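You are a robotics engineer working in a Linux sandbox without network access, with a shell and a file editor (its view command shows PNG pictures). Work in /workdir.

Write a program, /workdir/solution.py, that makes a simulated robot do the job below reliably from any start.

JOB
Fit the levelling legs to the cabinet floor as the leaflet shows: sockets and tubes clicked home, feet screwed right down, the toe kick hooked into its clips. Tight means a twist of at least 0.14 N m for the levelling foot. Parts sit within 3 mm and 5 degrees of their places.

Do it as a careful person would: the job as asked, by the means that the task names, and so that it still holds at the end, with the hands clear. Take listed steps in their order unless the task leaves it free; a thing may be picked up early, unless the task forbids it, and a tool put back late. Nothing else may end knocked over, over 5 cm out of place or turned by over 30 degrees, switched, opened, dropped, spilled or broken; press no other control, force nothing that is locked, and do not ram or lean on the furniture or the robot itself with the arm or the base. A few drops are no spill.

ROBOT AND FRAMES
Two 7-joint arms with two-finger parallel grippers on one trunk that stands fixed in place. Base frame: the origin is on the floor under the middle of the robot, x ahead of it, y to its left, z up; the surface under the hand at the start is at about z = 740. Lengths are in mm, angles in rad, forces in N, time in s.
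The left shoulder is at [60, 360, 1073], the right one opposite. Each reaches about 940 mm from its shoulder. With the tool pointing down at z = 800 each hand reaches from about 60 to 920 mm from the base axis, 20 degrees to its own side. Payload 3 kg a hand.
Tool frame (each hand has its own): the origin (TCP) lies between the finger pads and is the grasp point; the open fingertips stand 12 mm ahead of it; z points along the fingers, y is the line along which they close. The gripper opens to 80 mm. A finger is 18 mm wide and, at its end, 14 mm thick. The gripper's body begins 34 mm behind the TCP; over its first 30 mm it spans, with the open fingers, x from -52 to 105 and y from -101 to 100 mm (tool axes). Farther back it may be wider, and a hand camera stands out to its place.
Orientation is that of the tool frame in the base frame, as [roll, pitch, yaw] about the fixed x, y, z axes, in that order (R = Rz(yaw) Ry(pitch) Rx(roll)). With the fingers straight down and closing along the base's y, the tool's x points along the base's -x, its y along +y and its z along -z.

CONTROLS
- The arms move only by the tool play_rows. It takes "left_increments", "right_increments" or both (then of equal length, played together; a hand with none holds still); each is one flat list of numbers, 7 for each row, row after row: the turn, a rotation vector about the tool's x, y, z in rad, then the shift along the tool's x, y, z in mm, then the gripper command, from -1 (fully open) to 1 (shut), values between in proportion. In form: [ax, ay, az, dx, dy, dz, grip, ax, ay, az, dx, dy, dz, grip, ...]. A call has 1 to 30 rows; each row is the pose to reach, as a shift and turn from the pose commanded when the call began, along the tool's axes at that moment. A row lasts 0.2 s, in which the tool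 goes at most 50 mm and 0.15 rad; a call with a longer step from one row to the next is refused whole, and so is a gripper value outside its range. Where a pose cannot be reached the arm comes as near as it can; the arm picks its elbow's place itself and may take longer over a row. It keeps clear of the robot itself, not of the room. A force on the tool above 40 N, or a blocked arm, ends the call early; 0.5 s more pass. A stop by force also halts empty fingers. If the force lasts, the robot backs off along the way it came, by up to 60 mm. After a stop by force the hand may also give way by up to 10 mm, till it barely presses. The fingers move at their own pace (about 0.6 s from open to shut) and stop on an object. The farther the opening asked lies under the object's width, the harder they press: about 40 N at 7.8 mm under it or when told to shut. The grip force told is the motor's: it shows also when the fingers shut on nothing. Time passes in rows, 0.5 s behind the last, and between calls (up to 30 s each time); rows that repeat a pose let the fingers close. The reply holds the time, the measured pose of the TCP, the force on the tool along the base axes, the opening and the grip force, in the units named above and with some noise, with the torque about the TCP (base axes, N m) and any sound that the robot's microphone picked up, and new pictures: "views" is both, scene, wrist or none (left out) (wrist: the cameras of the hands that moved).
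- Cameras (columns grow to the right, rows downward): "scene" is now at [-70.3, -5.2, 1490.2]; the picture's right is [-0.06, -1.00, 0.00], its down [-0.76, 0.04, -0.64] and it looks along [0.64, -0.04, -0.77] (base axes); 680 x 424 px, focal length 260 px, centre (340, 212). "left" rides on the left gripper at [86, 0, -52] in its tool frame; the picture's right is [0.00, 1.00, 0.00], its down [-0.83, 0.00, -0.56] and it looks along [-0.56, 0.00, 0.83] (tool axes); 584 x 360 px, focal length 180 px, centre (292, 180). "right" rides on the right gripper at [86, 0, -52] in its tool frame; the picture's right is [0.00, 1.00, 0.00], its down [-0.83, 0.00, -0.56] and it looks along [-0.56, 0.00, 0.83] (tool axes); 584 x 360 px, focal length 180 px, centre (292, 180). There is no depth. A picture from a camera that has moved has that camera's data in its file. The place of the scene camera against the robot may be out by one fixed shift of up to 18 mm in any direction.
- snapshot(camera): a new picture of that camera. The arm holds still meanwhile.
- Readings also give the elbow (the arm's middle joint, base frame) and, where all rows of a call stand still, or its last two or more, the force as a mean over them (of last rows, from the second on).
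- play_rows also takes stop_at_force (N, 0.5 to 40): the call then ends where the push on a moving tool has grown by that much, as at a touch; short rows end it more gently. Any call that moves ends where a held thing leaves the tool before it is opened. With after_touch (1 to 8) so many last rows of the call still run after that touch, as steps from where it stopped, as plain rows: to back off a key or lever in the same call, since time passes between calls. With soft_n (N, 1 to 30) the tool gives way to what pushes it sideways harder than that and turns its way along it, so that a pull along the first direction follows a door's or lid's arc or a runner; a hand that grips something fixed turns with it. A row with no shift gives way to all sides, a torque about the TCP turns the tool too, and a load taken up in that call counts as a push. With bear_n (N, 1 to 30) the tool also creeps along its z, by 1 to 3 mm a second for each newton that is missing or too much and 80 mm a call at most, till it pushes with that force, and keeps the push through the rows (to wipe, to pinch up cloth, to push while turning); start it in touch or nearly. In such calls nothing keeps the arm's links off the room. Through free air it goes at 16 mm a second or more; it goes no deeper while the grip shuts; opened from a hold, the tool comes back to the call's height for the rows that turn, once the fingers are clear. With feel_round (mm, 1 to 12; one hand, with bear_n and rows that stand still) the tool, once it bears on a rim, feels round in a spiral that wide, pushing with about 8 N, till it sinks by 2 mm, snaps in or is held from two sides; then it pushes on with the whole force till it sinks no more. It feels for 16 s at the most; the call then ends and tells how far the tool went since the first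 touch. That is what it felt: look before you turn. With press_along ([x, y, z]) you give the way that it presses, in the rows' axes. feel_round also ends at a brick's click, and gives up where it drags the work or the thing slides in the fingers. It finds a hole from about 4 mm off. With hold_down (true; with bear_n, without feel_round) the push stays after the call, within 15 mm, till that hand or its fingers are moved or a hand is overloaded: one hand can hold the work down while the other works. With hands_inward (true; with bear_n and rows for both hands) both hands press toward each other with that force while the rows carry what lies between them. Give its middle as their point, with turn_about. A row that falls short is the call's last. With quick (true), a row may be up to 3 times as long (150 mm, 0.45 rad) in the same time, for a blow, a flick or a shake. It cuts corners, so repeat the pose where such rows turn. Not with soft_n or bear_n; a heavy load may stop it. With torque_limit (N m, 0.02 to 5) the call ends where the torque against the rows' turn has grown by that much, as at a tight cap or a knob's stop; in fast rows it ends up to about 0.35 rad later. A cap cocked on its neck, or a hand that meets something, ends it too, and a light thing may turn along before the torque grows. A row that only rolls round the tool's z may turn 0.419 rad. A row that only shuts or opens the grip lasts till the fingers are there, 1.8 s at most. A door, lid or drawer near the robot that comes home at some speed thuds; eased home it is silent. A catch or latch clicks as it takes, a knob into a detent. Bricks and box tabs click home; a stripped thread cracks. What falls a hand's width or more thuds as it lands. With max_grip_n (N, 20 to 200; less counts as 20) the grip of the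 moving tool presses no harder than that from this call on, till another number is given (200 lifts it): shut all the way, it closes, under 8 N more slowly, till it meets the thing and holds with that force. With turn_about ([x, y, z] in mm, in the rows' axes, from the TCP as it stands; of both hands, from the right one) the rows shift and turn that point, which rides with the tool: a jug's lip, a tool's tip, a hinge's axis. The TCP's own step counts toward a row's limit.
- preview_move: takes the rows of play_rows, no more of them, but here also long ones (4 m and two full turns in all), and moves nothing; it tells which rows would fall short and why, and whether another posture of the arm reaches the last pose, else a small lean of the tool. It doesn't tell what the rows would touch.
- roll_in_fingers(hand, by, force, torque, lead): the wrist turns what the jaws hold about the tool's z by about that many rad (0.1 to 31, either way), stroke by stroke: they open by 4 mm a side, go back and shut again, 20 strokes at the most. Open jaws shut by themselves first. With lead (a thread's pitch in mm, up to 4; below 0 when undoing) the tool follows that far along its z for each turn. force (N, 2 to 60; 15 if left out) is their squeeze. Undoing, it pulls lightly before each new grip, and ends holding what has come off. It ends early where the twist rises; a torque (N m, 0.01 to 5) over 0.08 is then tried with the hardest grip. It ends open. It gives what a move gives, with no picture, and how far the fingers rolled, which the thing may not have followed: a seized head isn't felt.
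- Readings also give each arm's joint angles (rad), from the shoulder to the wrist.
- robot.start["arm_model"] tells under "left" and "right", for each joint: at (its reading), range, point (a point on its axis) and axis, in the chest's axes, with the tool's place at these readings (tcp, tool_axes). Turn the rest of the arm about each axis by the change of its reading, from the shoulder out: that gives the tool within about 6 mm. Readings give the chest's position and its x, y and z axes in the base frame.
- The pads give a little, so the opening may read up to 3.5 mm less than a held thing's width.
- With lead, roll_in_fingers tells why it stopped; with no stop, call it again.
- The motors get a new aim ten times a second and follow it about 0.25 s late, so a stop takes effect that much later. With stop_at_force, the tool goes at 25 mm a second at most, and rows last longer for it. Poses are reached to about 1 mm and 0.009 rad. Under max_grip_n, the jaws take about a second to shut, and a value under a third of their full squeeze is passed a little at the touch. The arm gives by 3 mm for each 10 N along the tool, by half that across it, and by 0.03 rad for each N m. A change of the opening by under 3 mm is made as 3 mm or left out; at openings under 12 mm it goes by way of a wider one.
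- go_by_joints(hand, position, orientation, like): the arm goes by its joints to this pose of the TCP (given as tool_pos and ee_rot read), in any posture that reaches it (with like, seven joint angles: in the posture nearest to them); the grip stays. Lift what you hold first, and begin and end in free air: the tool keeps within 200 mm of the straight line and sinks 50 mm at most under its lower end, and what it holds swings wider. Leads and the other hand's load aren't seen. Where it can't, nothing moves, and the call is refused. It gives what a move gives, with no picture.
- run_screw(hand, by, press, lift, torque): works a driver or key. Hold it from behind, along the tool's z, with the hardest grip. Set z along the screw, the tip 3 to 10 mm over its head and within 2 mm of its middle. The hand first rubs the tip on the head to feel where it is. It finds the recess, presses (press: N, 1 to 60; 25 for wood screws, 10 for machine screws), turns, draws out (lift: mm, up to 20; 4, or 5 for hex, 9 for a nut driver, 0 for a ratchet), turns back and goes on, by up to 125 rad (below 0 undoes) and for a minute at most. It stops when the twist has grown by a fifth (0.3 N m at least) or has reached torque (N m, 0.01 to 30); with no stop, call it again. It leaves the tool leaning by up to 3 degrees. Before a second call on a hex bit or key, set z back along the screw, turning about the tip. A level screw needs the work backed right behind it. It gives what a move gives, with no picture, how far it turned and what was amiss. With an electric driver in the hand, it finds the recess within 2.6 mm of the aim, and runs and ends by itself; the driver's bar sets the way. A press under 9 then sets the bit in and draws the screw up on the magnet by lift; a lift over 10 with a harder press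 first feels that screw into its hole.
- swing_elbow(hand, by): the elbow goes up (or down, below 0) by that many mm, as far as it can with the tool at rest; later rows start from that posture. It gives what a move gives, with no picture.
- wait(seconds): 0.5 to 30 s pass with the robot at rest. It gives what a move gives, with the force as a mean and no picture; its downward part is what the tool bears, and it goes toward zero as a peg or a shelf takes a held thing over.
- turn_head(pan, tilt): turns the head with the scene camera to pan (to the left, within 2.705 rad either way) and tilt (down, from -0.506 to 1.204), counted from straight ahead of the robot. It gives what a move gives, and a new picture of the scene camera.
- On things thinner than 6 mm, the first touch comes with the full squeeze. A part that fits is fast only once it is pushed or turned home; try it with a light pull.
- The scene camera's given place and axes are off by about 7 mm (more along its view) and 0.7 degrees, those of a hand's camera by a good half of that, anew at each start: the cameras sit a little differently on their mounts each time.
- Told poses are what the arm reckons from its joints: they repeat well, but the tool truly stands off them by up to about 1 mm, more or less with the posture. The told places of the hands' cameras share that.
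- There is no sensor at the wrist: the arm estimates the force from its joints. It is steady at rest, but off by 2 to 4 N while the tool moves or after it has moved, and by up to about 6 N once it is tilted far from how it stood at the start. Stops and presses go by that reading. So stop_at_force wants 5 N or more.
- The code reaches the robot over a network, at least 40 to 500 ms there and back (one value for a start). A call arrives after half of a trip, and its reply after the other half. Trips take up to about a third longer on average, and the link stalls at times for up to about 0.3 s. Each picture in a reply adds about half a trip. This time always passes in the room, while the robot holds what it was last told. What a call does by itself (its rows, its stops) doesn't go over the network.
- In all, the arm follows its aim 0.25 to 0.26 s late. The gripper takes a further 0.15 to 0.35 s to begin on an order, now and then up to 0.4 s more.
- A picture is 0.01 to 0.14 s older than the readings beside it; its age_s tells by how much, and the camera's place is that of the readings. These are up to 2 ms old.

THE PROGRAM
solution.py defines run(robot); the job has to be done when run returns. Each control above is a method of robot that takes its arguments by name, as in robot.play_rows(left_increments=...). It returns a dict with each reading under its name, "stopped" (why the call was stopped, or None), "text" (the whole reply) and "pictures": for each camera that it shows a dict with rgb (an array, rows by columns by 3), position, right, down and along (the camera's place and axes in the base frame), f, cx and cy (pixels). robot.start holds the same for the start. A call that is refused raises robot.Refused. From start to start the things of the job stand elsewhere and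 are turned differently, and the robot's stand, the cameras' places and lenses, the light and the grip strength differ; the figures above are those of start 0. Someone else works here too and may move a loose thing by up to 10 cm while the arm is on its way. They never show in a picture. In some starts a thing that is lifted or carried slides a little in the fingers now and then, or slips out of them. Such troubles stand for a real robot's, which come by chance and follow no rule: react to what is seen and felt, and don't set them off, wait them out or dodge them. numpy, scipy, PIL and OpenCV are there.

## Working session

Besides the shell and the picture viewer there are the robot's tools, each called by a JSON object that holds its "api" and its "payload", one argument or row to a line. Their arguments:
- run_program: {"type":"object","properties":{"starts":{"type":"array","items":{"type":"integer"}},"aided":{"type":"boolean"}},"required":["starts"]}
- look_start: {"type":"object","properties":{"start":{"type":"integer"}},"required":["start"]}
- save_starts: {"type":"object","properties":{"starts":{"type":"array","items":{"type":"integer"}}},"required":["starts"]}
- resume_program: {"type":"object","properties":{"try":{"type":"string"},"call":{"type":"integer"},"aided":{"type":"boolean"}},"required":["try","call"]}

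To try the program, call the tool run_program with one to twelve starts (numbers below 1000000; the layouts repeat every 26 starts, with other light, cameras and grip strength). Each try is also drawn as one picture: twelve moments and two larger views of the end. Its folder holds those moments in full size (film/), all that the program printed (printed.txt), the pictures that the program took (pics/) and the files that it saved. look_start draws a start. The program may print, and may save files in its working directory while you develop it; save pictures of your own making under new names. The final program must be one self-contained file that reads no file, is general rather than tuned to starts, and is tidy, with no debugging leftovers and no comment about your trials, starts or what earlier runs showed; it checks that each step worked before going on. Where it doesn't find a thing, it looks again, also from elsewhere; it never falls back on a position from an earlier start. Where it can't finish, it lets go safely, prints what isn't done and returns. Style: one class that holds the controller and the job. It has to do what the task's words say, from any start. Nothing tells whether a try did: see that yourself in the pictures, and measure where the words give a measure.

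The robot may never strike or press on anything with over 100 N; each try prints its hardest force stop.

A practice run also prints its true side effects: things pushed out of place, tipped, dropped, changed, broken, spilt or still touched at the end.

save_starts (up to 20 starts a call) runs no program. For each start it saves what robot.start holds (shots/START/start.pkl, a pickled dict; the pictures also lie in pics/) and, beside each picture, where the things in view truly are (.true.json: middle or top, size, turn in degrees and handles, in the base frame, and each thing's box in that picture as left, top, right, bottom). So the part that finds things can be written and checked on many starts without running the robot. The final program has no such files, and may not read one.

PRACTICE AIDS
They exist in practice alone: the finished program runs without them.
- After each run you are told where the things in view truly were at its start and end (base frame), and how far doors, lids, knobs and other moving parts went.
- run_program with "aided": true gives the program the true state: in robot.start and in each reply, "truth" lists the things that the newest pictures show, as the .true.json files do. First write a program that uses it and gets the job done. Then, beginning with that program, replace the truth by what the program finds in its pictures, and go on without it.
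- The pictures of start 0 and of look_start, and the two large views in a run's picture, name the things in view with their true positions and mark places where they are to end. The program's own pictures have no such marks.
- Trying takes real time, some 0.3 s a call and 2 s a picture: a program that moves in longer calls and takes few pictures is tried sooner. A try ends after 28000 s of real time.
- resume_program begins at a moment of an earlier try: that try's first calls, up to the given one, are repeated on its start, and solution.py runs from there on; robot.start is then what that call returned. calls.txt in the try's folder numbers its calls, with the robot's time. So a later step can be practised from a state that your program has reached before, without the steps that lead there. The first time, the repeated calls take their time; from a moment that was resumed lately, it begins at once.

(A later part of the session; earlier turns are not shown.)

```bash
cd /workdir; cat src/c_motion* src/d_see*
```

```text
class LegFitter:
    """The controller and the job."""

    def __init__(self, robot):
        self.robot = robot
        self.state = robot.start
        self.arms = robot.start['arm_model']
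        self.chest = pose(robot.start['chest position'], squared(robot.start['chest axes']))
        self.offset = {hand: np.zeros(3) for hand in HANDS}
        self.mount = {hand: np.zeros(6) for hand in HANDS}
        self.white = {hand: np.full(3, 128.0) for hand in HANDS}
        self.opening = {hand: 80.0 for hand in HANDS}
        self.held = {hand: None for hand in HANDS}
        self.parked = set()
        self.panel = self.kick = self.leaflet = None
        self.fixtures, self.loose, self.fitted = [], [], []
        self.failed_grasps, self.doubted = [], []
        self.surveys = self.snaps = 0

    # ------------------------------------------------------------------------ kinematics

    def measured(self, hand):
        axes = Rotation.from_euler('xyz', self.state[hand + '_ee_rot']).as_matrix()
        return pose(self.state[hand + '_tool_pos'] + self.offset[hand], axes)

    def joints(self, hand):
        return np.array(self.state[hand + '_joint angles'], float)

    def shoulder(self, hand):
        return apply(self.chest, self.arms[hand]['point'][0])

    def forward(self, hand, angles):
        """Tool poses, joint places and joint axes for rows of joint angles."""
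        arm = self.arms[hand]
        axes = np.tile(self.chest[:3, :3], (len(angles), 1, 1))
        origin = np.tile(self.chest[:3, 3] + self.offset[hand], (len(angles), 1))
        places, lines = [], []
        for i in range(7):
            point, (x, y, z) = np.array(arm['point'][i]), unit(arm['axis'][i])
            cross = np.array([[0, -z, y], [z, 0, -x], [-y, x, 0]])
            change = (angles[:, i] - arm['at'][i])[:, None, None]
            places.append(axes @ point + origin)
            lines.append(axes @ [x, y, z])
            axes = axes @ (np.eye(3) + np.sin(change) * cross + (1 - np.cos(change)) * (cross @ cross))
            origin = places[-1] - axes @ point
        tools = np.tile(np.eye(4), (len(angles), 1, 1))
        tools[:, :3, :3] = axes @ squared(arm['tool_axes'])
        tools[:, :3, 3] = axes @ np.array(arm['tcp']) + origin
        return tools, np.stack(places, 1), np.stack(lines, 1)

    @staticmethod
    def errors(tools, goals):
        spin = rotvec(goals[:, :3, :3] @ tools[:, :3, :3].transpose(0, 2, 1))
        return np.hstack([(goals[:, :3, 3] - tools[:, :3, 3]) / 300, spin])

    def inverse(self, hand, goals, seeds=None):
        """Joint angles for the poses, and the strain of each posture (infinite out of reach).

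        Without seeds the posture is an easy one with the elbow up; with seeds it is the
        nearest to them, as the arm itself would take it.
        """
        low, high = np.array(self.arms[hand]['range']).T
        low[3] = 0.52
        angles = self.easy_postures(hand, goals) if seeds is None else seeds.copy()
        for i in range(36 if seeds is None else 14):
            tools, places, lines = self.forward(hand, angles)
            levers = np.cross(lines, tools[:, None, :3, 3] - places) / 300
            jacobian = np.concatenate([levers, lines], 2).transpose(0, 2, 1)
            drift = np.zeros_like(angles)
            if seeds is None and i < 28:
                drift = np.clip(low + 0.55 - angles, 0, None) - np.clip(angles - high + 0.55, 0, None)
                drift[:, 3] = 0
                drift = 0.5 * drift - 0.08 * angles * [0, 0, 1, 0, 0.5, 0, 0]
            wanted = self.errors(tools, goals)[..., None] - jacobian @ drift[..., None]
            normal = jacobian @ jacobian.transpose(0, 2, 1) + 4e-4 * np.eye(6)
            step = (jacobian.transpose(0, 2, 1) @ np.linalg.solve(normal, wanted))[..., 0] + drift
            step *= np.minimum(1, 0.4 / (abs(step).max(1, keepdims=True) + 1e-9))
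            angles = np.clip(angles + step, low + 0.03, high - 0.03)
        tools, places, _ = self.forward(hand, angles)
        missed = np.linalg.norm(self.errors(tools, goals), axis=1) > 0.003
        room = np.minimum(angles - low, high - angles)
        strain = (np.clip(0.5 - room, 0, None) ** 2).sum(1) * 12 + 0.25 * angles[:, 2] ** 2 + 0.1 * angles[:, 4] ** 2
        odd = (abs(angles[:, [0, 2]]).max(1) > 1.7) | (angles[:, 1] < -0.7)
        cramped = self.clearance(places[:, 5:], self.fixtures, 85) < 85
        cramped |= np.linalg.norm(places[:, 4] - self.shoulder(OTHER[hand]), axis=1) < 300
        return angles, np.where(missed | odd | cramped, np.inf, strain)

    def easy_postures(self, hand, goals):
        """Elbow-up postures that face the poses, with the last joint turned to suit them."""
        arm = self.arms[hand]
        reach = goals[:, :3, 3] - 200 * goals[:, :3, 2] - self.shoulder(hand)
        angles = np.tile([0.0, 0.45, 0.0, 1.95, 0.0, 0.75, 0.0], (len(goals), 1))
        angles[:, 0] = np.arctan2(reach[:, 1], reach[:, 0]) * np.sign(arm['axis'][0][2])
        tools, _, lines = self.forward(hand, angles)
        left = tools[:, :3, :3].transpose(0, 2, 1) @ goals[:, :3, :3]
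        twist = np.arctan2(left[:, 1, 0] - left[:, 0, 1], left[:, 0, 0] + left[:, 1, 1])
        twist *= np.sign((lines[:, 6] * tools[:, :3, 2]).sum(1))
        middle = np.mean(arm['range'][6])
        angles[:, 6] = np.clip((twist - middle + np.pi) % (2 * np.pi) - np.pi + middle, *arm['range'][6])
        return angles

    # ------------------------------------------------------------------------ room

    def things(self, *without):
        return [thing for thing in self.fixtures + self.loose + self.fitted
                if all(thing is not other for other in without)]

    @staticmethod
    def clearance(clouds, things, most=25.0):
        """For each cloud of points its distance from the things and the bench, up to a limit."""
        low, high, rows = clouds.min(1), clouds.max(1), np.swapaxes(clouds, 1, 2)
        gaps = np.minimum(2.5 * (low[:, 2] - BENCH_Z), most).astype(float)
        for thing in things:
            box = apply(thing.pose, bulk_corners(thing.kind)).astype(np.float32)
            first, last = box.min(0) - most, box.max(0) + most
            near = np.flatnonzero((high > first).all(1) & (low < last).all(1) & (gaps > 0))
            if not len(near):
                continue
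            cloud, point = np.nonzero(((rows[near] > first[:, None]) & (rows[near] < last[:, None])).all(1))
            points = apply(np.linalg.inv(thing.pose), clouds[near[cloud], point])
            np.minimum.at(gaps, near[cloud], distance(bulk(thing.kind), points))
        return gaps

    def load_points(self, hand):
        """Points over the hand and what it holds, in the tool's frame."""
        load = self.held[hand]
        if load is None:
            return hand_points(self.opening[hand])
        return np.vstack([hand_points(load.width), apply(load.within, skin_of(load.part.kind))])

    @staticmethod
    def raised(tools, points):
        """The tool poses lifted till the points pass over everything on the bench."""
        lowest = carried(tools, points)[..., 2].min(1)
        return shifted(tools, np.outer(np.clip(CLEAR_Z - lowest, 0, None), UP))

    # ------------------------------------------------------------------------ moving

    def play(self, hand, steps, **options):
        """Play rows: poses relative to the commanded one, in the tool's axes; false if they were stopped."""
        grip = 1 - self.opening[hand] / 40
        rows = [float(x) for step in steps for x in (*rotvec(step[:3, :3]), *step[:3, 3], grip)]
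        reply = self.robot.play_rows(**{hand + '_increments': rows}, views='none', **options)
        self.snaps += 'snap' in reply['text']
        self.state = self.robot.wait(seconds=1) if 'left the tool' in (reply['stopped'] or '') else reply
        return not reply['stopped']

    def trace(self, hand, tools, **options):
        return self.play(hand, np.linalg.inv(self.measured(hand)) @ tools, **options)

    def glide(self, hand, goal, stride=20.0, **options):
        """Go straight to a pose; false if the move was stopped."""
        way = np.linalg.inv(self.measured(hand)) @ goal
        spin = rotvec(way[:3, :3])
        count = int(np.clip(max(np.linalg.norm(way[:3, 3]) / stride, np.linalg.norm(spin) / 0.1) + 1, 1, 30))
        shares = np.arange(1, count + 1) / count
        return self.play(hand, [pose(way[:3, 3] * s, turn(spin, s)) for s in shares], **options)

    def lift(self, hand, by, stride, **options):
        return self.glide(hand, shifted(self.measured(hand), by * UP), stride, **options)

    def reach(self, hand, goal):
        """Go warily to a pose in free air and take out what error remains; false if it is not reached."""
        for _ in range(3):
            free = self.glide(hand, goal, 10, stop_at_force=12)
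            miss = apart(self.measured(hand), goal)[0]
            if not free or not 1 < miss < 4:
                break
        return miss < 2.5

    def set_opening(self, hand, width):
        self.opening[hand] = float(min(width, 80))
        self.play(hand, [np.eye(4)] * 5)

    def swing(self, hand, angles):
        """Go by the joints to a posture, or by rows the same way if that is refused; false if it is not reached."""
        tools = self.forward(hand, np.linspace(self.joints(hand), angles, 61))[0]
        place, euler = tools[-1, :3, 3] - self.offset[hand], Rotation.from_matrix(tools[-1, :3, :3]).as_euler('xyz')
        try:
            self.state = self.robot.go_by_joints(hand=hand, position=place.tolist(), orientation=euler.tolist(),
                                                 like=angles.tolist())
        except self.robot.Refused:
            for leg in np.split(tools[1:], 4):
                if not self.trace(hand, leg) or apart(self.measured(hand), leg[-1])[0] > 12:
                    return False
        return apart(self.measured(hand), tools[-1])[0] < 12

    def route(self, hand, start, goal, depth=3):
        """Postures that lead clear of everything from one posture to another, or none."""
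        postures = np.linspace(start, goal, 17)
        tools, joints, _ = self.forward(hand, postures)
        places = tools[:, :3, 3]
        gaps = self.clearance(carried(tools, self.load_points(hand)), self.things())
        gaps = np.minimum(gaps, self.clearance(joints[:, 5:], self.fixtures, 100) - 75)
        stray = np.linalg.norm(places - np.linspace(places[0], places[-1], 17), axis=1).max()
        sinks = min(places[0, 2], places[-1, 2]) - places[:, 2].min()
        if stray < 110 and sinks < 30 and gaps.min() >= min(20, gaps[0] - 2, gaps[-1] - 2):
            return [goal]
        for detour in ([0, 0, 25], [-70, 0, 60], [-150, 0, 100]) if depth else ():
            middle = pose((places[0] + places[-1]) / 2 + detour, tools[8, :3, :3])
            angles, strain = self.inverse(hand, middle[None], postures[8:9])
            first = np.isfinite(strain[0]) and self.route(hand, start, angles[0], depth - 1)
            second = first and self.route(hand, angles[0], goal, depth - 1)
            if second:
                return first + second
        return None

    def travel(self, hand, angles):
        """Carry the hand over the bench to a posture, with the other arm out of the way."""
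        if hand in self.parked:
            self.park(OTHER[hand])
        self.parked.discard(hand)
        return self.follow(hand, angles)

    def follow(self, hand, angles):
        postures = self.route(hand, self.joints(hand), angles)
        return bool(postures) and all(self.swing(hand, posture) for posture in postures)

    def rise(self, hand):
        """Lift the hand straight up till it and its load pass over everything on the bench."""
        goal = self.raised(self.measured(hand)[None], self.load_points(hand))[0]
        return apart(goal, self.measured(hand))[0] < 3 or self.glide(hand, goal, 25)

    def park(self, hand):
        if hand not in self.parked:
            self.rise(hand)
            place = self.shoulder(hand) * [1, 1, 0] + [270, 260 * SIDE[hand], 1010]
            angles = self.inverse(hand, pose(place, tool_axes(0.4 * SIDE[hand]))[None])[0][0]
            if self.follow(hand, angles):
                self.parked.add(hand)

    # ------------------------------------------------------------------------ looking

    def look(self, hand):
        """A view from the hand's camera, once the arm has settled."""
        self.state = self.robot.wait(seconds=0.5)
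        return self.view_of(hand, self.robot.snapshot(camera=hand)['pictures'][hand])

    def view_of(self, hand, picture):
        axes = squared([picture[key] for key in ('right', 'down', 'along')])
        view = Record(hand=hand, told=pose(picture['position'] + self.offset[hand], axes),
                      f=picture['f'], centre=np.array([picture['cx'], picture['cy']]) - 0.5,
                      tool=self.measured(hand), width=self.state[hand + '_width'], raw=picture['rgb'])
        return self.develop(view)

    def develop(self, view):
        """Give a view the camera's true geometry, the panel as its middle grey, and a mask of the hand."""
        aim_view(view, self.mount[view.hand])
        balanced = (view.raw / self.white[view.hand]).astype(np.float32)
        view.rgb = as_bytes(cv2.GaussianBlur(balanced / 2, (0, 0), 0.6))
        view.visible = ~cover(view, [apply(view.tool, block) for block in finger_blocks(view.width) + BODY_BLOCKS[:1]], 3)
        view.tones = tones_of(balanced, cover(view, placed_pieces('panel', self.panel.pose) if self.panel else [], 2))
        return view

    def unhidden(self, view, *sought):
        """The view without what the tall boards and the fitted parts hide."""
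        boards = [thing for thing in self.things(*sought) if thing.kind in ('kick', 'leaflet')]
        return screened(view, boards + [part for part in self.fitted if all(part is not thing for thing in sought)])

    def look_from(self, hand, tools, costs=0.0):
        """A view from the easiest of some tool poses that is high, clear and in reach, or none."""
        points = self.load_points(hand)
        tools = self.raised(np.array(tools), points)
        angles, strain = self.inverse(hand, tools)
        strain = strain + costs + np.where(self.clearance(carried(tools, points), self.things()) < 24, np.inf, 0)
        for k in np.argsort(strain)[:3]:
            if np.isfinite(strain[k]) and self.travel(hand, angles[k]):
                return self.look(hand)
        return None

    def look_over(self, hand, target, yaw=0.0, pitch=-0.3, away=255):
        """A view of a target, from as nearly the given side as the arm allows."""
        changes = grid([0, -0.4, 0.4], [0, 0.2, 0.4, 0.6])
        tools = [looking_at(target, away, yaw + change[0], pitch + change[1]) for change in changes]
        return self.look_from(hand, tools, 10 * abs(changes).sum(1))

    def find_panel(self, hand):
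        """Where the panel roughly lies, looking from several places if need be."""
        for x, y in ((600, 40), (650, 200), (560, -120), (720, 0)):
            view = self.look_over(hand, np.array([x, y * SIDE[hand], BENCH_Z]), pitch=-0.2, away=330)
            if view:
                middle = np.array([635, 0, BENCH_Z + PANEL_THICKNESS])
                shifts = grid(range(-200, 201, 8), range(-360, 361, 8), [0])
                placed, contrast = max((best_shift([view], 'panel', pose(middle, turn(UP, yaw)), shifts, 6)
                                        for yaw in (-0.1, 0, 0.1)), key=lambda entry: entry[1])
                if contrast > 0.25:
                    yield placed, view

    def calibrate(self, hand):
        """Learn the hand's camera and the arm's offset from the panel; gives the views taken."""
        side = SIDE[hand]
        for placed, first in self.find_panel(hand):
            views = [self.look_over(hand, apply(placed, [0, 25 * side, 0]), yaw * side, pitch, away) for yaw, pitch, away
                     in ((0, -0.1, 250), (-1.4, -0.35, 225), (-1.4, 0.05, 250), (1.1, -0.35, 215), (1.1, 0, 250))]
            views = [first] + [view for view in views if view]
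            inner = apply(placed, grid(range(-80, 81, 20), range(-70, 71, 20), [0]))
            self.white[hand] = 255 * np.median(np.vstack([sample(view.raw, project(view, inner)) for view in views]), 0)
            views = [self.develop(view) for view in views]
            placed, mount, share = fit_panel(views[1:], placed, np.zeros(6), 1, (10, 6, 3, 2))
            if share < 0.6 or len(views) < 4:
                continue
            self.mount[hand] = mount
            if self.panel is None:
                self.panel = thing_at('panel', placed)
                self.fixtures += [self.panel, thing_at('jig', placed)]
            views += self.sweep(hand)
            placed, self.mount[hand], _ = fit_panel(views, placed, mount, 1, (2, 2))
            self.offset[hand] = self.panel.pose[:3, 3] - placed[:3, 3]
            self.panel.pose = shifted(placed, self.offset[hand])
            for view in views:
                view.told, view.tool = shifted(view.told, self.offset[hand]), shifted(view.tool, self.offset[hand])
            return views
        raise Unfinished('the floor panel was not found')

    def sweep(self, hand):
        """Views over the hand's side of the bench, from other places each time."""
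        side, angle = SIDE[hand], 2.4 * self.surveys
        change = 35 * min(self.surveys, 1) * np.array([np.cos(angle), np.sin(angle), 0])
        columns = [0] * min(self.surveys, 1) + ([200, 450] if hand == 'left' else [190, 370, 540])
        views = []
        for k, y in enumerate(columns):
            for x, pitch in ((-80, -0.35), (170, -0.1))[::(-1) ** k]:
                views.append(self.look_over(hand, apply(self.panel.pose, change + [x, y * side, -8]), 0, pitch, 260))
        return [view for view in views if view]

    def fit_fixture(self, views, kind, guesses, spread, slack):
        """A fixture looked for round some guesses in the panel's frame; none if it does not show."""
        step = max(spread) / 20
        shifts = grid(*[np.arange(-size, size + 1, step) for size in spread], [0])
        views = best_views(views, apply(self.panel.pose, guesses[0][:3, 3]), 8)
        placed, _ = max((best_shift(views, kind, self.panel.pose @ guess, shifts, step) for guess in guesses),
                        key=lambda entry: entry[1])
        placed, share = fit_outline(views, kind, placed, slack, (max(step, 5), max(step / 2, 4), 4, 3, 2))
        return thing_at(kind, placed) if share > 0.3 else None

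    def find_fixtures(self, views):
        """Add the racks and the leaflet to the model of the bench."""
        for place in ([75, 300, 1], [75, -280, 7]):
            rack = self.fit_fixture(views, 'rack', [pose(place)], (30, 30), [5, 5, 5, 0.001, 0.001, 0.05])
            self.fixtures.append(rack or thing_at('rack', self.panel.pose @ pose(place)))
        leans = [pose([260, 0, -18], turn(UP, yaw) @ turn([0, 1, 0], -np.pi / 3)) for yaw in np.arange(-0.2, 0.21, 0.05)]
        self.leaflet = self.fit_fixture(views, 'leaflet', leans, (60, 240), [10, 10, 10, 0.03, 0.01, 0.03])
        self.fixtures += [self.leaflet] if self.leaflet else []

    def find_kick(self, views):
        """Find the toe kick where it stands in its holder, which is a fixture from then on."""
        stands = [pose([0, -420, 33], turn(UP, yaw)) for yaw in (0, -0.08, 0.08)]
        self.fixtures = [thing for thing in self.fixtures if thing is not self.kick]
        self.kick = self.fit_fixture(views, 'kick', stands, (120, 120), [5, 5, 5, 0.05, 0.05, 0.05])
        if self.kick:
            self.fixtures.append(self.kick)
            if all(thing.kind != 'holder' for thing in self.fixtures):
                self.fixtures.append(thing_at('holder', self.kick.pose))

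    def likelihood(self, part):
        """How well a fitted outline is borne out by the way the part would have to lie."""
        points, rests = np.vstack(placed_pieces(part.kind, part.pose)), SHAPES[part.kind].rests
        gap = self.clearance(points[None], self.fixtures + self.fitted)[0]
        rest = min(rests, key=lambda rest: abs(tilt(part.pose) - rest))
        odd = 0.25 * ramp(abs(tilt(part.pose) - rest), 5, 20) + 0.2 * (rests[rest] > 3)
        return part.score * ramp(gap, 24, 9) * ramp(BENCH_Z - points[:, 2].min(), 9, 4) * (1 - odd)

    def guess_seated(self, views, kind, leg):
        """The best fit of a kind of part that has dropped into its seat on a leg."""
        starts = self.seat(leg, SHAPES[kind].rest) @ SPINS[:None if kind == 'clip' else 1]
        views = best_views([screened(view, alike(kind, self.fitted)) for view in views], starts[0, :3, 3], 5)
        fits = [fit_outline(views, kind, start, [0.5, 0.5, 0.5, 0.02, 0.02, 0.3], (4, 3, 2)) for start in starts]
        placed, share = max(fits, key=lambda fit: fit[1] * filled(views, kind, fit[0]))
        return thing_at(kind, placed, leg, views, share * filled(views, kind, placed))

    def find_parts(self, views):
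        """Find all the loose parts that the views show; a clip that has dropped onto its tube is fitted."""
        wanted = {kind: count - len(self.legs_with(kind)) for kind, count in NEEDED.items()}
        kinds, middle, found = [kind for kind in NEEDED if wanted[kind]], self.panel.pose[:2, 3], []
        guesses = [self.guess_seated(views, kind, leg) for kind in kinds for leg in self.open_legs(kind)]
        views = [self.unhidden(view) for view in views]
        for tone in {SHAPES[kind].tone for kind in kinds}:
            for place, kind in product(blobs(views, tone, middle - [220, 610], middle + [400, 610]), kinds):
                if SHAPES[kind].tone == tone:
                    guesses += guesses_at(best_views(views, place + 20 * UP, 4), kind, place)
        for guess in sorted(guesses, key=self.likelihood, reverse=True):
            room = all(apart(part.pose, guess.pose)[0] > 24 for part in found + self.fitted * (guess.leg is None))
            if (wanted[guess.kind] and room and self.likelihood(guess) > 0.2
                    and filled(guess.views, guess.kind, guess.pose, alike(guess.kind, found)) > 0.4):
                wanted[guess.kind] -= 1
                found.append(guess)
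        self.loose = []
        for part in found:
            (self.fitted if part.kind == 'clip' and part.leg is not None else self.loose).append(part)
        for part in self.loose:
            self.judge_ends(part, views)

    def in_sight(self, mouth, camera, things):
        """Whether nothing stands between a camera and the middle of a tube's end."""
        points = apply(mouth, circle(7, 1, 6))
        rays = points + np.arange(2, 150, 4)[:, None, None] * unit(camera - points)
        return self.clearance(rays.reshape(1, -1, 3), things)[0] > 0

    def judge_ends(self, part, views):
        """Turn a tube's pose so that its z points to the end which the views show to be open."""
        if part.kind == 'tube':
            for view, (mouth, sign) in product(views, zip(mouths(part.pose), (1, -1))):
                shown = bore_shows(view, mouth)
                part.vote += sign * shown if shown and self.in_sight(mouth, view.place, self.things(part)) else 0
            if part.vote < 0:
                part.pose = part.pose @ OVER
            part.vote = min(abs(part.vote), 1.9)

    def look_into(self, tube):
        """Look at the ends of a tube, from a new place each time, till it is sure which of them is open."""
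        while tube.vote < 1 and len(tube.seen_from) < 4:
            tools, costs = [], []
            for mouth, side, pitch, lead in product(mouths(tube.pose), (0, -0.5, 0.5), (-0.1, 0.15), (0, 60)):
                yaw = heading(-mouth[:3, 2]) + side
                tool = looking_at(mouth[:3, 3] - lead * turn(UP, yaw)[:, 0], 210, yaw, pitch)
                camera = apply(self.raised(tool[None], hand_points(80.0))[0], CAMERA_AT)
                again = sum(ramp(np.linalg.norm(camera - place), 150, 0) for place in tube.seen_from)
                hidden = not self.in_sight(mouth, camera, self.things(tube))
                tools.append(tool)
                costs.append(12 * (1 - unit(camera - mouth[:3, 3]) @ mouth[:3, 2]) + 20 * hidden + 6 * again)
            hand = 'left' if tube.pose[1, 3] > 0 else 'right'
            view = self.look_from(hand, tools, costs) or self.look_from(OTHER[hand], tools, costs)
            if view is None:
                return
            tube.seen_from.append(view.place)
            self.confirm(tube, [view])

    def confirm(self, part, views):
        """Refine the pose of a part from fresh views; false if it is not about where it was."""
        views, play = [self.unhidden(view, part) for view in views], [1, 1, 0.1]
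        found = best_shift(views, part.kind, part.pose, grid(range(-30, 31, 2), range(-30, 31, 2), [0]), 2)[0]
        fits = [fit_lying(views, part.kind, start, play, (5, 4, 3, 2)) for start in (part.pose, found)]
        placed, share = max(fits, key=lambda fit: fit[1] - 0.01 * apart(fit[0], part.pose)[0])
        if share < (0.45 if filled(views, part.kind, placed) > 0.35 else 0.7):
            return False
        known = part.views if apart(placed, part.pose)[0] < 3 else []
        part.pose = fit_lying(views + known, part.kind, placed, play, (3, 2))[0]
        part.views = (views + known)[:5]
        self.judge_ends(part, views)
        return True

    def undisturbed(self, view):
        """Whether the loose parts that a view shows well are still where they were; no place is doubted twice."""
        view = self.unhidden(view)
        for part in self.loose:
            shown = sample(view.visible, project(view, np.vstack(placed_pieces(part.kind, part.pose)))).mean()
            steep = unit(view.place - part.pose[:3, 3])[2] > 0.55
            new = all(apart(part.pose, doubted)[0] > 10 for doubted in self.doubted)
            if shown > 0.8 and steep and new and filled([view], part.kind, part.pose) < 0.3:
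                self.doubted.append(part.pose)
                return False
        return True

    def missing(self):
        known = [thing.kind for thing in self.things()]
        return [kind for kind, count in {**NEEDED, 'kick': 1}.items() if known.count(kind) < count]

    def survey(self, *views):
        """Find the loose things anew, and look again from elsewhere if some do not show."""
        for _ in range(3):
            self.surveys += 1
            for hand in sorted(HANDS, key=lambda hand: hand in self.parked):
                views = [*views, *self.sweep(hand)]
            self.find_kick(views)
            self.find_parts(views)
            if not self.missing():
                return

    def track_panel(self, view, *others):
        """Follow the panel, which has some play in its jig, and the parts fitted to it."""
        view = screened(view, self.loose + self.fitted + list(others))
        placed = fit_panel([view], self.panel.pose, self.mount[view.hand], 1e-3, (4, 3, 2))[0]
        if apart(placed, self.panel.pose)[0] < 6:
            for part in self.fitted:
                part.pose = placed @ np.linalg.inv(self.panel.pose) @ part.pose
            self.panel.pose = placed

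    def look_in_hand(self, hand):
        """Measure how the part sits in the fingers; gives the view, or none if the part does not show.

        It may sit a little off, or it may have slid down, as the hand stands now or stood at the pick.
        """
        load, view = self.held[hand], self.look(hand)
        kind, expected = load.part.kind, view.tool @ load.within
        fits = [(fit_held(view, kind, expected), 0.0)]
        for down in (-UP, view.tool[:3, :3] @ load.down):
            down = unit(down - view.tool[:3, 1] * (down @ view.tool[:3, 1]))
            slid = best_shift([view], kind, expected, np.outer(np.arange(5, 31), down), 1.5)[0]
            fits.append((fit_held(view, kind, slid), 0.15))
        (best, worth), _ = max(fits, key=lambda fit: fit[0][1] + filled([view], kind, fit[0][0]) - fit[1])
        if worth < 0.3:
            return None
        load.within, load.part.pose = np.linalg.inv(view.tool) @ best, best
        return view
```

```bash
cd /workdir; sed -n 1,290p src/e_job*
```

```text
    # ------------------------------------------------------------------------ planning

    def legs_with(self, kind):
        return [part.leg for part in self.fitted if part.kind == kind]

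    def open_legs(self, kind):
        """The legs that are ready for a kind of part and still lack it; clips go on the front ones."""
        ready = {'socket': range(4), 'tube': self.legs_with('socket')}.get(kind, self.legs_with('tube'))
        return [leg for leg in ready if leg not in self.legs_with(kind) and (kind != 'clip' or HOLES[leg, 0] < 0)]

    def seat(self, leg, height, yaw=np.pi):
        return self.panel.pose @ pose(HOLES[leg] + height * UP, turn(UP, yaw))

    def kick_seat(self, height):
        return self.panel.pose @ pose(KICK_SEAT + height * UP, turn(UP, -np.pi / 2))

    def postures(self, hand, tools, points):
        """For tool poses reached from behind and above: the postures on top, and the strain of the way."""
        backs = tools @ pose(-BACK_OFF * UP)
        tops = self.raised(backs, points)
        low, strain = self.inverse(hand, tools)
        middle, more = self.inverse(hand, backs, low)
        angles, most = self.inverse(hand, tops, middle)
        cramped = self.clearance(carried(tops, points), self.fixtures) < 15
        return angles, np.where(cramped, np.inf, np.maximum(strain, np.maximum(more, most)))

    def best_fit(self, hand, kind, within):
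        """The easiest leg and turn at which a hand can fit a part that it holds so, or none."""
        yaws = [np.pi] if kind == 'clip' else np.arange(16) * np.pi / 8
        points, ways = np.vstack([hand_points(60.0), apply(within, skin_of(kind))]), []
        for leg in self.open_legs(kind):
            tools = np.array([self.seat(leg, SHAPES[kind].home, yaw) for yaw in yaws]) @ np.linalg.inv(within)
            others, loose = ([thing for thing in group if thing.leg != leg] for group in (self.things(), self.loose))
            gaps = [self.clearance(carried(tools @ pose(-back * UP), hand_points(60.0)), others) for back in (0, BACK_OFF)]
            gaps = np.min([*gaps, self.clearance(carried(tools, points), loose)], 0)
            ways += [(leg, yaw, tool, gap) for yaw, tool, gap in zip(yaws, tools, gaps) if gap > 5]
        if not ways:
            return None
        legs, yaws, tools, gaps = map(np.array, zip(*ways))
        tops = self.raised(shifted(tools, (SHAPES[kind].entry - SHAPES[kind].home + LOOK_RISE) * UP), points)
        angles, strain = self.inverse(hand, tops, self.inverse(hand, tools)[0])
        strain = np.maximum(strain, self.postures(hand, tools, points)[1])
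        costs = strain + 0.5 * (1 + tools[:, 0, 0]) + (25 - gaps) / 8 + ((180 - tilt(tools)) / 40) ** 2
        k = costs.argmin()
        return Record(cost=costs[k], leg=int(legs[k]), yaw=yaws[k], angles=angles[k]) if np.isfinite(costs[k]) else None

    def best_rest(self, hand, part, grip, rest, choosy=True):
        """The easiest free place on the panel where a hand can leave a part, if choosy for a better pick; or none."""
        spots = grid(range(-110, 111, 44), range(-110, 111, 55), [0])
        spots = apply(self.panel.pose, spots[np.linalg.norm(spots[:, None] - HOLES, axis=2).min(1) > 55])
        others = self.things(part, self.panel)
        spots = spots[self.clearance(spots[:, None] + 30 * UP, others, 90) > 40]
        places = np.array([pose(spot, turn(UP, yaw)) @ rest.pose for spot in spots
                           for yaw in np.arange(12) * np.pi / 6]).reshape(-1, 4, 4)
        tools = places @ grip.tool
        points = np.vstack([hand_points(grip.width + 16), apply(np.linalg.inv(grip.tool), skin_of(part.kind))])
        gaps = np.min([self.clearance(carried(tools @ pose(-back * UP), points), others) for back in (0, BACK_OFF)], 0)
        places, tools, gaps = places[gaps > 10], tools[gaps > 10], gaps[gaps > 10]
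        if not len(places):
            return None
        angles, strain = self.postures(hand, tools, points)
        costs = strain + (25 - gaps) / 8
        if part.kind == 'tube':
            costs += 3 * ramp(places[:, 0, 3] - self.panel.pose[0, 3], 20, -110)
        for k in np.argsort(costs)[:60]:
            if np.isfinite(costs[k]) and (not choosy or self.leads_on(part, places[k], rest.picks)):
                return Record(cost=costs[k], pose=places[k], angles=angles[k])
        return None

    def leads_on(self, part, placed, picks):
        """Whether a part left at a pose is easy to take in a grip with fewer picks to come."""
        better = [grip for grip in grips(part.kind) if grip.picks < picks]
        tools = np.array([grasp.tool for grasp in self.grasps(part, placed, better) if grasp.gap > 3.9])
        return len(tools) and any(self.postures(hand, tools, hand_points(80.0))[1].min() < 2 for hand in HANDS)

    def leeway(self, part, tools, opening, most):
        """The room round the open hand on its way to each of some tool poses and up from them."""
        gaps = np.where((tilt(tools) > 114) & (abs(tools[:, 2, 1]) < 0.55), most, 0.0)
        for back, rise in ((0, 0), (18, 0), (BACK_OFF, 0), (0, 20), (0, 50), (BACK_OFF, 25), (BACK_OFF, 60)):
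            live = np.flatnonzero(gaps > 2)
            clouds = carried(shifted(tools[live] @ pose(-back * UP), rise * UP), hand_points(opening))
            gaps[live] = np.minimum(gaps[live], self.clearance(clouds, self.things(part), 12))
        return gaps

    def risk(self, part, tool, gap):
        """The cost of a grasp for being tight, slanted or like one that has failed."""
        again = sum(np.linalg.norm(tool - failed, axis=0)[:3].max() < 0.45 and apart(tool, failed)[0] < 30
                    for failed in self.failed_grasps)
        return ((12 - gap) / 3.2) ** 2 + ((180 - tilt(tool)) / 40) ** 2 + 6 * tool[2, 1] ** 2 + 5 * again + 3 * part.tries

    def grasps(self, part, placed, among, plays=(11, 24)):
        """The grasps of a part at a pose, in some grips and with some play in the fingers, that the room allows."""
        found = []
        for width, opening in {(grip.width, min(grip.width + play, 80)) for grip in among for play in plays}:
            choices = [(grip, frame @ grip.tool) for grip in among if grip.width == width
                       for frame in ([placed] if part.kind == 'clip' or grip.rough else spun(placed))]
            gaps = self.leeway(part, np.array([tool for _, tool in choices]), opening, (opening - width) / 2)
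            found += [Record(part=part, grip=grip, tool=tool, opening=opening, gap=gap, risk=self.risk(part, tool, gap))
                      for (grip, tool), gap in zip(choices, gaps) if gap > 2]
        return found

    def scoops(self, part):
        """Rough or narrow grasps that take a part out of a tight corner."""
        if part.kind != 'clip':
            part.pose = levelled(part.pose)
        found = self.grasps(part, part.pose, rough_grips(part.kind, part.pose), (5, 11, 20))
        for grasp in found:
            rests = rests_for(part.kind, grasp.grip.tool, grasp.grip.width)
            grasp.grip.rests = sorted(rests, key=lambda rest: abs(tilt(rest.pose) - tilt(part.pose)))[:1]
        return found + self.grasps(part, part.pose, grips(part.kind), (6,))

    def plan(self, grasps):
        """The best next pick among some grasps of a kind of part: to fit one, or to set one down better."""
        plans = []
        for hand in HANDS:
            fits, best = {}, {}
            for grasp in grasps:
                if not grasp.grip.rough and not grasp.grip.picks and id(grasp.grip) not in fits:
                    fits[id(grasp.grip)] = self.best_fit(hand, grasp.part.kind, np.linalg.inv(grasp.grip.tool))
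                fit = fits.get(id(grasp.grip))
                for rest in [None] if fit else grasp.grip.rests[:2]:
                    cost = grasp.grip.cost + grasp.risk + (rest or fit).cost
                    key = (id(grasp.part), rest and rest.picks, *np.round(grasp.tool[:3, 1:3], 2).ravel())
                    if key not in best or cost < best[key].cost:
                        best[key] = Record(**vars(grasp), cost=cost, hand=hand, rest=rest)
            if best:
                choices = list(best.values())
                angles, strain = self.postures(hand, np.array([plan.tool for plan in choices]), hand_points(80.0))
                for plan, posture, cost in zip(choices, angles, strain):
                    plan.angles, plan.cost = posture, plan.cost + cost
                plans += [plan for plan in choices if np.isfinite(plan.cost)]
        chosen, places = None, {}
        for plan in sorted(plans, key=lambda plan: plan.cost):
            if chosen and plan.cost > chosen.cost - 1:
                break
            if plan.rest:
                key = (plan.hand, id(plan.rest))
                if key not in places:
                    places[key] = self.best_rest(plan.hand, plan.part, plan.grip, plan.rest)
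                plan.place = places[key]
                plan.cost += plan.place.cost if plan.place else np.inf
            if np.isfinite(plan.cost) and (chosen is None or plan.cost < chosen.cost):
                chosen = plan
        return chosen

    def next_plan(self, parts):
        """The best next pick among some parts of a kind, by a proper grip unless that is risky."""
        plans = [self.plan([grasp for part in parts for grasp in self.grasps(part, part.pose, grips(part.kind))])]
        if plans[0] is None or plans[0].risk > 8:
            plans.append(self.plan([grasp for part in parts for grasp in self.scoops(part)]))
        return min(filter(None, plans), key=lambda plan: plan.cost, default=None)

    # ------------------------------------------------------------------------ handling

    def width(self, hand):
        return self.state[hand + '_width']

    def check_hold(self, hand):
        if abs(self.width(hand) - self.held[hand].width) > 7:
            raise Lost

    def height(self, hand):
        """How high over the foot of its seat the held part is."""
        load = self.held[hand]
        return (self.measured(hand) @ load.within)[2, 3] - load.seat[2, 3]

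    def pick(self, plan):
        """Take a part as planned, after checking it from close by; false if the plan no longer suits."""
        hand, part, planned = plan.hand, plan.part, plan.part.pose
        if not self.travel(hand, plan.angles):
            self.failed_grasps.append(plan.tool)
            return False
        self.set_opening(hand, plan.opening)
        views = [self.look(hand)]
        if not self.undisturbed(views[0]):
            raise Lost(*views)
        arrived = self.glide(hand, plan.tool @ pose(-BACK_OFF * UP))
        views.append(self.look(hand))
        if not self.confirm(part, views) or not self.undisturbed(views[1]):
            self.failed_grasps.append(plan.tool)
            raise Lost(views[1])
        tool = part.pose @ np.linalg.inv(planned) @ plan.tool
        gap = self.clearance(apply(tool, hand_points(plan.opening))[None], self.things(part))[0]
        moved, turned = apart(planned, part.pose)
        if moved > 12 or turned > 10 or gap < 1.5 or not arrived or not self.reach(hand, tool @ pose(-22 * UP)):
            self.failed_grasps += [plan.tool] * int(moved < 2)
            self.rise(hand)
            return False
        if not self.glide(hand, tool, 6, stop_at_force=9):
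            self.failed_grasps.append(plan.tool)
            self.withdraw(hand)
            raise Lost
        self.set_opening(hand, 0)
        self.loose, self.fixtures = ([thing for thing in group if thing is not part] for group in (self.loose, self.fixtures))
        self.held[hand] = Record(part=part, width=plan.grip.width, within=np.linalg.inv(plan.grip.tool),
                                 down=-tool[2, :3])
        if plan.grip.rough and self.width(hand) > 8:
            self.held[hand].width = float(round(self.width(hand)))
        if abs(self.width(hand) - self.held[hand].width) > 6:
            self.failed_grasps.append(plan.tool)
            self.let_go(hand)
            raise Lost
        self.draw_up(hand, 25)
        self.rise(hand)
        return True

    def draw_up(self, hand, by):
        """Lift the held part warily, and let it go if it is caught."""
        free = self.lift(hand, by, 5, stop_at_force=10)
        self.check_hold(hand)
        if not free:
            self.let_go(hand)
            raise Lost

    def withdraw(self, hand):
        """Draw the open hand back along its fingers, then up."""
        self.glide(hand, self.measured(hand) @ pose(-BACK_OFF * UP), 12)
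        self.rise(hand)

    def unload(self, hand):
        """Ease off a push till the hand barely presses."""
        for _ in range(4):
            force = self.state[hand + '_ft_force'][2]
            if force < 4:
                return
            self.lift(hand, 0.36 * force, 4)

    def let_go(self, hand):
        width, self.held[hand] = max(self.held[hand].width, self.width(hand)), None
        self.set_opening(hand, round(width) + 16)
        self.withdraw(hand)

    def carry(self, hand, angles):
        """Carry the held part to a posture; false if that is not reached."""
        self.check_hold(hand)
        arrived = self.travel(hand, angles)
        self.check_hold(hand)
        return arrived

    def hover(self, hand, placed):
        """Carry the held part to above a pose; false if that is not reached."""
        tool = placed @ np.linalg.inv(self.held[hand].within)
        angles, strain = self.postures(hand, tool[None], self.load_points(hand))
        return np.isfinite(strain[0]) and self.carry(hand, angles[0])

    def set_down(self, hand, place):
        """Lower the held part to a place till it stands there, and let it go; false if the place is not reached."""
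        load = self.held[hand]
        if not self.carry(hand, place.angles):
            return False
        self.look_in_hand(hand)
        goal = place.pose @ np.linalg.inv(load.within)
        if not self.reach(hand, shifted(goal, 30 * UP)):
            self.rise(hand)
            return False
        for _ in range(3):
            self.glide(hand, shifted(goal, -7 * UP), 1.5, stop_at_force=6)
            self.check_hold(hand)
            self.unload(hand)
            if self.measured(hand)[2, 3] < goal[2, 3] + 4:
                break
        load.part.pose, load.part.views, load.part.seen_from, load.part.leg = place.pose, [], [], None
        self.loose.append(load.part)
        self.let_go(hand)
        return True

    def put_aside(self, hand):
        """Put the toe kick back in its holder, or another held part on the panel in the best rest there is."""
        load = self.held[hand]
        self.rise(hand)
        grip = Record(tool=np.linalg.inv(load.within), width=load.width)
        if load.part is self.kick:
            holder = next(thing.pose for thing in self.fixtures if thing.kind == 'holder')
            if self.hover(hand, holder):
                self.look_in_hand(hand)
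                self.slide_in(hand, shifted(holder, -SHAPES['kick'].home * UP))
        else:
            places = (self.best_rest(hand, load.part, grip, rest, choosy) for choosy in (True, False)
                      for rest in rests_for(load.part.kind, grip.tool, grip.width))
            if any(place and self.set_down(hand, place) for place in places):
                return
        self.lift(hand, BENCH_Z + 15 - self.measured(hand)[2, 3], 5, stop_at_force=6)
        self.leave(hand)
        raise Lost

    def bear(self, hand, force, rows, **options):
        """Push down with a force."""
        down = (self.measured(hand)[:3, :3].T @ -UP).tolist()
        self.play(hand, [np.eye(4)] * rows, bear_n=force, press_along=down, **options)
```

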